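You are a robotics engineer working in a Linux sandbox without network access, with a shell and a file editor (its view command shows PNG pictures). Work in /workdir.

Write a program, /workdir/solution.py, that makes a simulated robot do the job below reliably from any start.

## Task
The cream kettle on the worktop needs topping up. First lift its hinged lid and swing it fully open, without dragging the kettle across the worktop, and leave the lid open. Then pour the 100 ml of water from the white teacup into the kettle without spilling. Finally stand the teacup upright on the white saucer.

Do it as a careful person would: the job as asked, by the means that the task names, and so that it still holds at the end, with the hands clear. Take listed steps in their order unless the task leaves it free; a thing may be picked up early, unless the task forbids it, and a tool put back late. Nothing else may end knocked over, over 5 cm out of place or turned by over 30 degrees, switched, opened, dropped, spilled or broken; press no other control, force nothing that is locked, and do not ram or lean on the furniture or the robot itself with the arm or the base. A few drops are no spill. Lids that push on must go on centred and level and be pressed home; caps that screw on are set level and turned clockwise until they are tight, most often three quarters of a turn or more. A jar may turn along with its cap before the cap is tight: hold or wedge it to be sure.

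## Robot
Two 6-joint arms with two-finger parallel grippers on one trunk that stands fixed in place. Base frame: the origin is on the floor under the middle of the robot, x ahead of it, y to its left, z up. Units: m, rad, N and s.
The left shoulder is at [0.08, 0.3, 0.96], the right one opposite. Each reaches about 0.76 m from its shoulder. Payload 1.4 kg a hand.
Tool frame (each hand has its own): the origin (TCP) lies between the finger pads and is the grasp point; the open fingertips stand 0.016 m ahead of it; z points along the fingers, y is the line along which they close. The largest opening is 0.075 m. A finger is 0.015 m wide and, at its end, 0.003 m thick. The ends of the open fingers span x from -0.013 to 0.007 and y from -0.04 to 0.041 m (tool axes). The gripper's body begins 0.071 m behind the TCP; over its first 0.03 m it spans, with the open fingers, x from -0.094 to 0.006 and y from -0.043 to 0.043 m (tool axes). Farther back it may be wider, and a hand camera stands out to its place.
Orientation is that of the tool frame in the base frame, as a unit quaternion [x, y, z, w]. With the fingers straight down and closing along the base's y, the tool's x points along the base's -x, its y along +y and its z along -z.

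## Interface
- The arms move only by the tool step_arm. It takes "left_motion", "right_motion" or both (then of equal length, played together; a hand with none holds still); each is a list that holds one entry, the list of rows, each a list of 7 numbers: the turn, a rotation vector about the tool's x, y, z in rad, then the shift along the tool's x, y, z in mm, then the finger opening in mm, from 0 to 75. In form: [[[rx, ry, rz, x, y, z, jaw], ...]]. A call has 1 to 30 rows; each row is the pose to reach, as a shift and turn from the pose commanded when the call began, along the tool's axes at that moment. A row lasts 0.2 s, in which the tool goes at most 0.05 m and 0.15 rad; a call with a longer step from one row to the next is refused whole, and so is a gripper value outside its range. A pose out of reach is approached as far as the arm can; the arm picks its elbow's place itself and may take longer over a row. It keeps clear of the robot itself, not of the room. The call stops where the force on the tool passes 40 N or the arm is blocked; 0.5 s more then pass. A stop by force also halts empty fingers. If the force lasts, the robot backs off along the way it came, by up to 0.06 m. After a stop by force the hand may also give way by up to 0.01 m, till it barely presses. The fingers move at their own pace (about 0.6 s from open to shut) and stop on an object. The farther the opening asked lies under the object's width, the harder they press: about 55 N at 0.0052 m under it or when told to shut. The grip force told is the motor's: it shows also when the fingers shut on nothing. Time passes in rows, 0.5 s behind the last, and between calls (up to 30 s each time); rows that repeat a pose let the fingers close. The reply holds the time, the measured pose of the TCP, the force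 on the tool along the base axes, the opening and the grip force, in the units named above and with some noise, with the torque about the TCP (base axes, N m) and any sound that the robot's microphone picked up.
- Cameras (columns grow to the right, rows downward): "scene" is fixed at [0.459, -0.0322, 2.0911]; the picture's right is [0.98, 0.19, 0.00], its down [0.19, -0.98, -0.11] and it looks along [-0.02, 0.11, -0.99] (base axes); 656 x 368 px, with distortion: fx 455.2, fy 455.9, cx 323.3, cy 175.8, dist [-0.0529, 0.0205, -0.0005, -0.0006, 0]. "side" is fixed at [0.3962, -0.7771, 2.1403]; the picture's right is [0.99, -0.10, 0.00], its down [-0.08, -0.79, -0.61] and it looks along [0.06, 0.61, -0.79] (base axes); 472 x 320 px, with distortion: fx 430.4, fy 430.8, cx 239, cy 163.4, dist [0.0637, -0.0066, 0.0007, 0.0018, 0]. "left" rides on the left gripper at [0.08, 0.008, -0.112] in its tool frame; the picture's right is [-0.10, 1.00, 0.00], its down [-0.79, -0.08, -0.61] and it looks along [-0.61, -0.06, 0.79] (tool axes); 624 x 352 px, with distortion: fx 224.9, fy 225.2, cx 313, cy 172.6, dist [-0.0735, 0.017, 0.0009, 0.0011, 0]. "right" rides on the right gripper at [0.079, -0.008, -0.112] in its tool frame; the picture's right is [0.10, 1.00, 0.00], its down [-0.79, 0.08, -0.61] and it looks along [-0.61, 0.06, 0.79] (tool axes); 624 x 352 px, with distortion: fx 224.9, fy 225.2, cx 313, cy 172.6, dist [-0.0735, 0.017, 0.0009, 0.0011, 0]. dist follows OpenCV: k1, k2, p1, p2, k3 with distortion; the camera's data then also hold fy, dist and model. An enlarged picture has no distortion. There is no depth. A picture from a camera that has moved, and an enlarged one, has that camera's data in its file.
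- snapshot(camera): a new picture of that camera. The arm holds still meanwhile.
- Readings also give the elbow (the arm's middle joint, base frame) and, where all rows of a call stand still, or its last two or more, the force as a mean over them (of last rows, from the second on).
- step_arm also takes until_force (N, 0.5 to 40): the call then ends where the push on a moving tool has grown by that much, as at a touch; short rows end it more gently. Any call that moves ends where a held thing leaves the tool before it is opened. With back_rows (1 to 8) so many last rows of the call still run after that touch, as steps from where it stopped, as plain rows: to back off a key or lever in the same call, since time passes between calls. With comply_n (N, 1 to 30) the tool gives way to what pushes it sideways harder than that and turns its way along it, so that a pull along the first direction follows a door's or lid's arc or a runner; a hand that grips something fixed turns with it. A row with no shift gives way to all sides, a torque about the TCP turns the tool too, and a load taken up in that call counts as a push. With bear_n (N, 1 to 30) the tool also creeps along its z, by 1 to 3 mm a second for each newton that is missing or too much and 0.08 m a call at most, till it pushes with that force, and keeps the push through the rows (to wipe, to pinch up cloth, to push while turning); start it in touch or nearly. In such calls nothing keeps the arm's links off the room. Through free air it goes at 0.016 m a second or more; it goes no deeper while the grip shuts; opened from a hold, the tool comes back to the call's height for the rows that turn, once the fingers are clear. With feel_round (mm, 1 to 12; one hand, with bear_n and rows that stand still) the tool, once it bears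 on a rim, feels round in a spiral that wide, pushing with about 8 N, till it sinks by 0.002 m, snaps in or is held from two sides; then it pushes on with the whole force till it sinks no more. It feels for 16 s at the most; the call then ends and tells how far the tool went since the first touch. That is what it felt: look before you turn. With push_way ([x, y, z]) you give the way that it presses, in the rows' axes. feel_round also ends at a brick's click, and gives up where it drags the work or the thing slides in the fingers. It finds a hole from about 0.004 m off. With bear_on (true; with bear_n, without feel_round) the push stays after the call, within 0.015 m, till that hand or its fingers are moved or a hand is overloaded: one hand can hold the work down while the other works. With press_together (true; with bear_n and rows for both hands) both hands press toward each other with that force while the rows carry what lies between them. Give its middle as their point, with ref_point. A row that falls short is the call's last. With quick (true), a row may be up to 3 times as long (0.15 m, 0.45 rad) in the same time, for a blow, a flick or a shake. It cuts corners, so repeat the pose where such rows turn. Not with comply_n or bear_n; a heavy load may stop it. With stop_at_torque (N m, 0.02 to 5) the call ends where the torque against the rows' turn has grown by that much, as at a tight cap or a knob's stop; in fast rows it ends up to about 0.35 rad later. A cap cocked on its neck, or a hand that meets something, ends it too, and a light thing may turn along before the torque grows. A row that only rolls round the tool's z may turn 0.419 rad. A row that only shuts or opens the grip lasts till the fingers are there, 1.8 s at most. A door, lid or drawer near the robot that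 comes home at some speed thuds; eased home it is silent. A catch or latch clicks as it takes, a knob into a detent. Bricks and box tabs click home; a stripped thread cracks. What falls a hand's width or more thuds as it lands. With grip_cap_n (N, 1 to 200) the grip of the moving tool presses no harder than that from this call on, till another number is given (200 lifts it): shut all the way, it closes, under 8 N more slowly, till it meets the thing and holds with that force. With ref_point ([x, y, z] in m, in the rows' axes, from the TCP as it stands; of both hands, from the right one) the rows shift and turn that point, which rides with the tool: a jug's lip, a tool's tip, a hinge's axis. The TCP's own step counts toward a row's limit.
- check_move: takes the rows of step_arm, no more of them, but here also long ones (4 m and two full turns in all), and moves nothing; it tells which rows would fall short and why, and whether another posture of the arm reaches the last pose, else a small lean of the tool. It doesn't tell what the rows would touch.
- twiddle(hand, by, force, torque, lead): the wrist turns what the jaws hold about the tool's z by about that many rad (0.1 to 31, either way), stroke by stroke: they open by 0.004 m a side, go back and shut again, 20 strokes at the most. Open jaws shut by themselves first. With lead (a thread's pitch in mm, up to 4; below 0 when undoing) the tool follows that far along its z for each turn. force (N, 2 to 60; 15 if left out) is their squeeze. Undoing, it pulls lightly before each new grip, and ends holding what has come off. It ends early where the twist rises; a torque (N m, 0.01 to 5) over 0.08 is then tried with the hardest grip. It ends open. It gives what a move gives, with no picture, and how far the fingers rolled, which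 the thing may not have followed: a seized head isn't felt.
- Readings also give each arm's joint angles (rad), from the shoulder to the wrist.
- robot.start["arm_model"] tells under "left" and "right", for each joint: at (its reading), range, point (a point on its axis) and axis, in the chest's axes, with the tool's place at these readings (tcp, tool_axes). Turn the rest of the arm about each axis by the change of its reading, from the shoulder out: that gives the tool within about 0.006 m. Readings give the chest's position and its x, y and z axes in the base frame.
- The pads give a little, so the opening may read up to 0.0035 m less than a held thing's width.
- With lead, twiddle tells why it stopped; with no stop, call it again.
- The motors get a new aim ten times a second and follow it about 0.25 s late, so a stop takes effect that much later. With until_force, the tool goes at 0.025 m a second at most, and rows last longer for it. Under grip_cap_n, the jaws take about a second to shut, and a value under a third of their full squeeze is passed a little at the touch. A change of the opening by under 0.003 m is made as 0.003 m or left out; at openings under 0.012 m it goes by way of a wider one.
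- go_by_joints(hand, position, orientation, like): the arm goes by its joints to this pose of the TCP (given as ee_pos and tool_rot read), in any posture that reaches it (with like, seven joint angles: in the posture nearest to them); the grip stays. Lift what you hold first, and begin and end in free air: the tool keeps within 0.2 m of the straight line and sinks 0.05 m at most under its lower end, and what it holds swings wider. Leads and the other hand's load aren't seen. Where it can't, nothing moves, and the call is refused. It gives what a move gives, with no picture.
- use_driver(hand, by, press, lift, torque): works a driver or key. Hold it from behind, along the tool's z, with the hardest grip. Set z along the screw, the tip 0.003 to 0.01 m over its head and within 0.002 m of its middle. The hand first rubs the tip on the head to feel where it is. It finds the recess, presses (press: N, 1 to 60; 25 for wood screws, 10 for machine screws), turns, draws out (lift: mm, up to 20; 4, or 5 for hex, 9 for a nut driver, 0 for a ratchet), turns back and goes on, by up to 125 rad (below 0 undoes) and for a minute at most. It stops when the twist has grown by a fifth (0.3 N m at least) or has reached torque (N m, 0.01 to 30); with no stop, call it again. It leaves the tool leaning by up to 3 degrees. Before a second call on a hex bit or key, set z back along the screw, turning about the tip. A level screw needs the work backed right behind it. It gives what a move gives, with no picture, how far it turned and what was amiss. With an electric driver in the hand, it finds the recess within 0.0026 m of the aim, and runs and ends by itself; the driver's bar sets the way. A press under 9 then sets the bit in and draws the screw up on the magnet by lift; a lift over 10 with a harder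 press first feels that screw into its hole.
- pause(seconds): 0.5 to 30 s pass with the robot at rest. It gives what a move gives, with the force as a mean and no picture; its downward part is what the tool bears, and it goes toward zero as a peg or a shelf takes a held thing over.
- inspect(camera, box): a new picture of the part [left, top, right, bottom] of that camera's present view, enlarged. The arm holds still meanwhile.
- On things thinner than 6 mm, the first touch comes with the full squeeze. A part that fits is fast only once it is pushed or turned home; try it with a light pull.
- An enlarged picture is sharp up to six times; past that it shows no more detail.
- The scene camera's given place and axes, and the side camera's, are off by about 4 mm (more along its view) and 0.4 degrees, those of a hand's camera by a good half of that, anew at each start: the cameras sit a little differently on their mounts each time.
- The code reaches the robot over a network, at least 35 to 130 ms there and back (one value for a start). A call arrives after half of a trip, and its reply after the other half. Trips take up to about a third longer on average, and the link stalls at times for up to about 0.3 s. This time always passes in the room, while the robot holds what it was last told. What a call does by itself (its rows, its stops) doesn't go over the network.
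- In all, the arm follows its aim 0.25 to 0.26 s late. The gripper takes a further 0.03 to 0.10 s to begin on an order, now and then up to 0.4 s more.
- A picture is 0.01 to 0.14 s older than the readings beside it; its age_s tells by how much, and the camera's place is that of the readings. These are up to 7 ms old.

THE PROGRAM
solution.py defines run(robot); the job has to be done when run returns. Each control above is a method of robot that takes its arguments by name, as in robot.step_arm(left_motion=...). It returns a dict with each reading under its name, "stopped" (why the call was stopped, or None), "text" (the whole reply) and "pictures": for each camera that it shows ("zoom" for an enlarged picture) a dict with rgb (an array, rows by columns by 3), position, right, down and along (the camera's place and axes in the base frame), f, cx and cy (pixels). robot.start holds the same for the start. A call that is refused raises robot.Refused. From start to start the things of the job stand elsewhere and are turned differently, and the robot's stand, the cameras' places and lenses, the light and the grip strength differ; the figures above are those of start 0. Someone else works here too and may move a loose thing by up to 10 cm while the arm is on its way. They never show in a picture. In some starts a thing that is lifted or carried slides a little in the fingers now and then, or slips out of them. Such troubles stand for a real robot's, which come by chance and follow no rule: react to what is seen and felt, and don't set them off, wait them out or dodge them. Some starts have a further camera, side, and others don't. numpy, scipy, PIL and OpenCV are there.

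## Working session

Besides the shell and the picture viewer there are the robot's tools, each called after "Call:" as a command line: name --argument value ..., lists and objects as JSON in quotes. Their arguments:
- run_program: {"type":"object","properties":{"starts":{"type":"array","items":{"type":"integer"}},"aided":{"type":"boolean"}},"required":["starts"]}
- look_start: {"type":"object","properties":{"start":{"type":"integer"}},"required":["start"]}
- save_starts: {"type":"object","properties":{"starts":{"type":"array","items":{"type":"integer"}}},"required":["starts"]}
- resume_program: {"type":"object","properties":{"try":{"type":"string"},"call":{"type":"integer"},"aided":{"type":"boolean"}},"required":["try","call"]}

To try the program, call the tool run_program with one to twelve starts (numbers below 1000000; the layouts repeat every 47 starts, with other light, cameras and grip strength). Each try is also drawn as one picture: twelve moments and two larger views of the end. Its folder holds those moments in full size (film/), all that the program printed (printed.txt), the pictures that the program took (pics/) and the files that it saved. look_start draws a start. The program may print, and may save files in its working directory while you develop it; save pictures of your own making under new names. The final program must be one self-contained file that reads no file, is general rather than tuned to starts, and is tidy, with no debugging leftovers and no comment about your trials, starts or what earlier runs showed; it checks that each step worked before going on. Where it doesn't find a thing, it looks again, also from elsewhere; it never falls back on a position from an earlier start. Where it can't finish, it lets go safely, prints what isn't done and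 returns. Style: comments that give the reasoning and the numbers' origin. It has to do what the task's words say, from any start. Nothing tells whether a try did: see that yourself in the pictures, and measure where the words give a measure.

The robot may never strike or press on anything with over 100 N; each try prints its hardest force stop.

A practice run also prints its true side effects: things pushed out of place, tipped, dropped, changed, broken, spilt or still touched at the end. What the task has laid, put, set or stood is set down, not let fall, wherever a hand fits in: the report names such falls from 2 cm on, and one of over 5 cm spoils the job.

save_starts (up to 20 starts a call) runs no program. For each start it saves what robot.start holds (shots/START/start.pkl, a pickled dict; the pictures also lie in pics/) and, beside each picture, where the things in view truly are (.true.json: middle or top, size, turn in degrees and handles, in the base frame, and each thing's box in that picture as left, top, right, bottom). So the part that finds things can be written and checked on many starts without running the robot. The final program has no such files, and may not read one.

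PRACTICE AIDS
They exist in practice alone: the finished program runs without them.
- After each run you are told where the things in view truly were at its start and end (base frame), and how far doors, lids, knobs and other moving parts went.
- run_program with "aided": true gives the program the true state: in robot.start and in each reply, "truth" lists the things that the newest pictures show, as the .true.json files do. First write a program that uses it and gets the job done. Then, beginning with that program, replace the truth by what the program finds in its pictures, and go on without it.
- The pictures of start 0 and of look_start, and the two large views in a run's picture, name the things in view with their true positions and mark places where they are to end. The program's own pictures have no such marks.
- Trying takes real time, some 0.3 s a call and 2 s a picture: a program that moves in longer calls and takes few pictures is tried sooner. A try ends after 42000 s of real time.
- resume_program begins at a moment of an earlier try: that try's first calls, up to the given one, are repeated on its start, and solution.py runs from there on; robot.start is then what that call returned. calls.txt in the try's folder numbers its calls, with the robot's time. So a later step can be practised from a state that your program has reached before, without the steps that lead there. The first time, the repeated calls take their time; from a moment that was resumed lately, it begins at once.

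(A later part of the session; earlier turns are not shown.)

```bash
cd /workdir && cat src/d_m_cup_plans.py src/e_rig.py
```

```text
# ---------------------------------------------------------------------------- choosing how to handle the cup
# The cup is wider than the hand opens. It pours well only when held by its handle, which may point
# anywhere, so it is first turned or moved by the rim, one finger inside and one outside, where that
# is needed. "held" is always the cup's pose in the tool frame.

RIM_JAW, CUP_HANDLE_JAW = 0.03, 0.036       # 12 mm or more to spare on each side
RIM_DEPTH = 0.021       # of the fingertip under the rim; the water stands about 26 mm under it
WALL_SLOPE = np.arctan2(CUP_R - CUP_PROFILE[-2][0], CUP_TOP - CUP_PROFILE[-2][1])
LIFT = 0.045            # straight up and down at each end of a carry
TURNS = deg(np.arange(0, 360, 15))
EXTRA_MOVE = 2.0        # the price of setting the cup down on the way, in the units of ease()
POUR_TILTS = deg([16, 30, 45, 60, 76, 93])      # the wall slopes down to the lip from 86 degrees on
DRY_TILT = deg(20)      # 100 ml reach the lip at about 34 degrees
MOUTH = np.array([-0.004, 0.0, KETTLE_TOP])     # the middle of what the open lid leaves free

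# The tool's pose in the cup's frame and the pose it comes from, the opening on the way, the least
# and most that the shut jaws should read, the steps of TURNS round the cup at which it may be used.
Grip = namedtuple("Grip", "tool start jaw width places price")


def rim_grip(side, tilt):
    height = CUP_TOP - RIM_DEPTH + 0.016 * np.cos(tilt) + 0.006 * np.sin(tilt)
    tool = frame(rot(Y, WALL_SLOPE) @ aim(side * np.pi / 2, tilt, 0.0), [CUP_R - 0.003, 0.0, height])
    balls = hand_balls(RIM_JAW)
    spare = (to_cup_handle(carry(frame(rot(Z, TURNS)) @ tool, balls[:, :3])) - balls[:, 3]).min(-1)
    return Grip(tool, raised(tool, LIFT), RIM_JAW, (0.001, 0.012), np.flatnonzero(spare > 0.012), 0.3)


def handle_grip(tilt, price):
    """The handle lies between the pads, and the fingers end 3 mm from the wall."""
    tool = frame(aim(np.pi, tilt, 0.0), [0.0635, 0.0, 0.047])
    return Grip(tool, backed(tool, STAND_OFF), CUP_HANDLE_JAW, (0.007, 0.015), np.array([0]), price)


# Flatter fingers reach farther over the kettle. Beyond 59 degrees the hand's camera would meet the
# worktop, so the flattest grip works only where it hangs over the front edge.
POURING_GRIPS = [handle_grip(deg(48), 0.0), handle_grip(deg(59), 0.0), handle_grip(deg(75), 0.3)]
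CUP_GRIPS = POURING_GRIPS + [rim_grip(side, deg(tilt)) for side in (1, -1) for tilt in (26, 40, 52)]


def standing_cost(room, cups, tool, grip):
    """Cost of the hand's being at the pose tool on cups that stand at these poses, of coming there and
    of lifting them."""
    worth = np.full(cups.shape[:-2], 2.0)
    for pose in (tool, raised(tool, LIFT), tool @ inverse(grip.tool) @ grip.start):
        alive = np.isfinite(worth)
        worth[alive] = np.minimum(worth[alive], ease(*rate(room, cups[alive] @ pose, grip.jaw)[1:]))
    return 2.0 - worth


class CupPlan:
    """The cheapest chains of picks and set-downs, by value iteration over places and headings.
    The first place is where the cup stands or was taken from, the second the saucer."""

    def __init__(self, sight, edge, cup, pour_costs=None):
        self.rooms = {hand: Room(sight, hand, edge, PARK[other(hand)]) for hand in SIDE}
        for room in self.rooms.values():
            room.poses.pop("cup", None)
        # Free places lie well on the worktop, in front of what stands at its back and short of the sink.
        feet = block(edge + np.array([0.065, 0.1, 0.14, 0.18, 0.22]), np.arange(-0.3, 0.31, 0.05), (WORKTOP,))
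        feet = np.r_[[cup[:3, 3], well(sight)], feet]
        stands = frame(rot(Z, np.arctan2(cup[1, 0], cup[0, 0]) + TURNS), feet[:, None])
        spare = room.distance(carry(stands, CUP_BALLS[:, :3]), ("worktop",)) - CUP_BALLS[:, 3]
        crowding = np.where(spare.min(-1) > 0.022, 12 * np.maximum(0.045 - spare.min(-1), 0), np.inf)
        crowding[1] = 0.0
        keep = np.isfinite(crowding).any(1) | (np.arange(len(feet)) == 0)
        self.stands, self.crowding = stands[keep], crowding[keep]
        self.ways = [(hand, kind, standing_cost(self.rooms[hand], self.stands, grip.tool, grip))
                     for hand in SIDE for kind, grip in enumerate(CUP_GRIPS)]
        self.cost = np.full(self.crowding.shape, np.inf)
        self.cost[1] = 0.0
        onward = self.iterate({}, self.crowding)
        if pour_costs:
            # The full cup stays off the saucer; a pour also pays for the way on from it to the saucer.
            self.cost[:] = self.crowding[1] = np.inf
            self.iterate({key: cost + onward[key + (0,)] for key, cost in pour_costs.items()}, self.crowding)

    def iterate(self, endings, crowding):
        """Fills cost, the price of the rest of the job from each stand, and picks, the ways to begin."""
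        onward = {}
        for _ in range(3):
            self.picks = []
            for hand, kind, at in self.ways:
                for place in CUP_GRIPS[kind].places:
                    here, ending = np.roll(at, -place, 1), endings.get((hand, kind), np.inf)
                    rest = onward[hand, kind, place] = min(ending, EXTRA_MOVE + (here + crowding + self.cost).min())
                    total = here + CUP_GRIPS[kind].price + rest
                    self.cost = np.minimum(self.cost, total)
                    self.picks += [(total[0, 0], hand, kind, place, rest == ending)] * bool(total[0, 0] < np.inf)
        self.picks.sort()
        return onward

    def set_downs(self, hand, grip, held, now):
        """Where to stand the held cup, best first; of two equal places the nearer one."""
        total = standing_cost(self.rooms[hand], self.stands, inverse(held), grip) + self.crowding + self.cost
        distance, angle = gap(self.stands, now)
        total += 2.0 * distance + 0.1 * angle
        order = np.argsort(total, axis=None)[:np.isfinite(total).sum()]
        return self.stands.reshape(-1, 4, 4)[order]


def well(sight):
    return sight.pose("saucer")[:3, 3] + WELL_FLOOR * Z


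def pouring(kettle, way):
    """The cup's pose while it pours. A way is: its tilt, the lip's angle round the cup, the stream's
    direction, the shift (x, y) of where the stream lands, and the cup's height over the kettle."""
    way = np.asarray(way)
    tilt, lip, azimuth = way[..., 0], way[..., 1], way[..., 2]
    radii, heights = np.array(CUP_PROFILE).T
    hang = ((CUP_TOP - heights) * np.cos(tilt)[..., None] - (CUP_R - radii) * np.sin(tilt)[..., None]).max(-1)
    # The first drops run back along the cup's wall, so the lip is set a little beyond the middle.
    place = carry(kettle, MOUTH[None])[0] + 0.004 * heading(azimuth) + way[..., 3:] + hang[..., None] * Z
    return (frame(rot(Z, azimuth) @ rot(Y, tilt) @ rot(Z, -lip), place)
            @ shift(-CUP_R * heading(lip) - CUP_TOP * Z))


def pour_stage(room, held, tilt, lip, azimuth):
    """For each lip and direction, the best way at this tilt, its joint readings and its cost."""
    kettle = room.poses["kettle"]
    inward = unit((ARM_FOOT * [1, SIDE[room.hand], 1] - kettle[:3, 3]) * [1, 1, 0])
    off_lid = -kettle[:3, 0]
    shifts = [(0, 0), (0.012, 0), (0, 0.012), (0.022, 0), (0.015, 0.015), (0, 0.022), (0.032, 0), (0.022, 0.022)]
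    wet = tilt > DRY_TILT
    shifts += [(0.05, 0), (0.07, 0), (0.045, 0.03)] * (not wet)
    shifts = [a * inward + b * off_lid + c * Z for a, b in shifts for c in (0.016, 0.028, 0.045)]
    shifts = [s for s in shifts if not wet or np.hypot(*s[:2]) < 0.0335]
    price = [(np.hypot(*s[:2]) / (0.028 if wet else 0.09)) ** 2 + 12 * (s[2] - 0.016) for s in shifts]
    ways, joints, cost = np.zeros((len(lip), 6)), np.zeros((len(lip), 6)), np.full(len(lip), np.inf)
    for k in np.argsort(price):
        i = np.flatnonzero(cost > price[k] + 0.15)
        tried = np.c_[np.full(len(i), tilt), lip[i], azimuth[i], np.tile(shifts[k], (len(i), 1))]
        q, space, clear = rate(room, pouring(kettle, tried) @ inverse(held), PINCH, cup=held)
        total = price[k] + 2.0 - ease(space, clear, 0.008)
        better = total < cost[i]
        ways[i[better]], joints[i[better]], cost[i[better]] = tried[better], q[better], total[better]
    return ways[cost < np.inf], joints[cost < np.inf], cost[cost < np.inf]


def plan_pour(room, held):
    """The cost and the ways, one for each of POUR_TILTS, of the best pour with the cup held like this."""
    fingers = inverse(held)[:2, 3]
    lips = deg(np.arange(45, 316, 15))      # the water keeps off the handle and the fingers
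    lips = lips[np.cos(lips - np.arctan2(fingers[1], fingers[0])) < np.cos(deg(44))]
    lip, azimuth = grid(lips, deg(np.arange(0, 360, 10)))
    paths = None
    for tilt in POUR_TILTS:
        ways, joints, cost = pour_stage(room, held, tilt, lip, azimuth)
        if paths is not None and len(ways):
            turn = (ways[:, None, 1:3] - paths[:, -1, 1:3] + np.pi) % (2 * np.pi) - np.pi
            steps = np.abs(joints[:, None] - last_joints).max(-1)
            # A lip that wanders swirls the water, and a stream that swings is harder to aim.
            totals = last_cost + 1.5 * (turn ** 2).sum(-1) + 0.8 * steps ** 2 + np.where(steps > 0.9, np.inf, 0)
            source, rows = totals.argmin(1), np.arange(len(ways))
            ways[:, 1:3] = paths[source, -1, 1:3] + turn[rows, source]
            paths, cost = np.concatenate([paths[source], ways[:, None]], 1), cost + totals[rows, source]
        elif len(ways):
            paths = ways[:, None]
        if not np.isfinite(cost).any():
            return np.inf, None
        last_joints, last_cost = joints, cost
    return cost.min(), paths[cost.argmin()]


# ---------------------------------------------------------------------------- the robot

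# N m for 1 rad, from how far each joint gave way under the forces that the robot reported.
JOINT_STIFFNESS = np.array([80.0, 80.0, 80.0, 10.0, 10.0, 10.0])


class Setback(Exception):
    """A step didn't work; the message says why."""


class Rig:
    """The robot's calls, in terms of joint paths, true poses and pictures."""

    def __init__(self, robot):
        self.robot, self.reading, self.sight = robot, robot.start, Sight()
        self.jaw = {hand: JAW_OPEN for hand in SIDE}
        self.fixed_cameras = [c for c in ("scene", "side") if c in robot.start["pictures"]]

    def joints(self, hand):
        return np.delete(np.array(self.reading[hand + "_joint angles"], float), 2)

    def tool(self, hand):
        return self.sight.arm(hand, self.joints(hand))[0]

    def width(self, hand):
        return self.reading[hand + "_width"]

    def note(self, reply):
        if "left_joint angles" in reply and "right_joint angles" in reply:
            self.reading = reply
        return reply

    def wrap(self, camera, data):
        return Picture(camera, data, {h: self.joints(h) for h in SIDE}, {h: self.width(h) for h in SIDE})

    def snapshot(self, camera):
        return self.wrap(camera, self.note(self.robot.snapshot(camera=camera))["pictures"][camera])

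    def close_up(self, camera, point, radius):
        """A fixed camera's enlarged picture of a ball round point; None if that's out of its view."""
        whole = self.wrap(camera, self.robot.start["pictures"][camera])
        uv, depth = whole.pixels(self.sight.camera(whole), np.asarray(point)[None])
        half = radius * whole.focal[0] / depth[0]
        if not whole.inside(uv[0], 0):
            return None
        box = np.r_[np.maximum(uv[0] - half, 0), np.minimum(uv[0] + half, whole.size)]
        reply = self.note(self.robot.inspect(camera=camera, box=[int(round(v)) for v in box]))
        return self.wrap(camera, reply["pictures"]["zoom"])

    def send(self, moves, **options):
        """moves gives each hand's poses and the pose from which they count. Rows count from the last
        command, so counting from the measured pose keeps the lead that sag and friction need."""
        for hand, (poses, origin) in moves.items():
            steps = inverse(origin) @ poses
            jaw = np.full(len(steps), 1000 * self.jaw[hand])
            options[hand + "_motion"] = [np.c_[to_vector(steps[:, :3, :3]), 1000 * steps[:, :3, 3], jaw].tolist()]
        stopped = self.note(self.robot.step_arm(**options))["stopped"]
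        if stopped:
            raise Setback("the arm stopped (%s)" % stopped)

    def follow(self, hand, path, speed=0.2, spin=0.6, start=None):
        """Run along a joint path from start, or from where the arm is, easing in and out."""
        path = np.r_[[self.joints(hand) if start is None else start], path]
        poses = forward(hand, path)[0]
        distance, angle = gap(poses[:-1], poses[1:])
        clock = np.r_[0, np.cumsum(np.maximum(distance / speed, angle / spin) + 1e-6)]
        # Rows last 0.2 s; the pace rises over the first three of a call and falls over its last three.
        calls = int(clock[-1] / 0.2 / 26) + 1
        count = int(np.ceil(clock[-1] / calls / 0.2)) + 3
        pace = np.minimum(np.minimum(np.arange(1, count + 1), np.arange(count, 0, -1)), 4.0)
        origin = poses[0]
        for call in range(calls):
            times = (call + np.cumsum(pace) / pace.sum()) * clock[-1] / calls
            rows = forward(hand, np.stack([np.interp(times, clock, joint) for joint in path.T], -1))[0]
            self.send({hand: (rows, origin)})
            origin = rows[-1]

    def readings(self, hand, poses):
        q, space = self.sight.readings_for(hand, poses)
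        if space.min() < -0.3:
            raise Setback("the %s arm can't reach that far" % hand)
        return q

    def glide(self, hand, pose, speed=0.06, spin=0.35):
        """Go straight to a true tool pose."""
        self.follow(hand, self.readings(hand, between(self.tool(hand), pose, 12)[1:]), speed, spin)

    def settle(self, hand, pose, within=0.0015, tries=4):
        """Friction leaves the tool some millimetres short; ask for the rest until it is there."""
        for _ in range(tries):
            distance, angle = gap(self.tool(hand), pose)
            if distance < within and angle < deg(2):
                break
            self.glide(hand, pose)

    def lead(self, hand, force, at=None):
        """How far the joints' command has to lead for the hand to exert a force through the point at.
        Leading in the joints, unlike along the force, adds no sideways push and no twist."""
        q = self.joints(hand)
        tool, nudged = forward(hand, q)[0], forward(hand, q + 1e-6 * np.eye(6))[0]
        slopes = np.c_[nudged[:, :3, 3] - tool[:3, 3], to_vector(nudged[:, :3, :3] @ tool[:3, :3].T)] / 1e-6
        torque = np.zeros(3) if at is None else np.cross(at - self.tool(hand)[:3, 3], force)
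        return slopes @ np.r_[force, torque] / JOINT_STIFFNESS

    def lean(self, hand, force):
        self.follow(hand, np.linspace(0, 1, 8)[1:, None] * self.lead(hand, force) + self.joints(hand), 0.05, 0.3)

    def set_jaw(self, hand, jaw):
        if jaw != self.jaw[hand]:
            self.jaw[hand] = jaw
            self.send({hand: (np.tile(np.eye(4), (6, 1, 1)), np.eye(4))})
```

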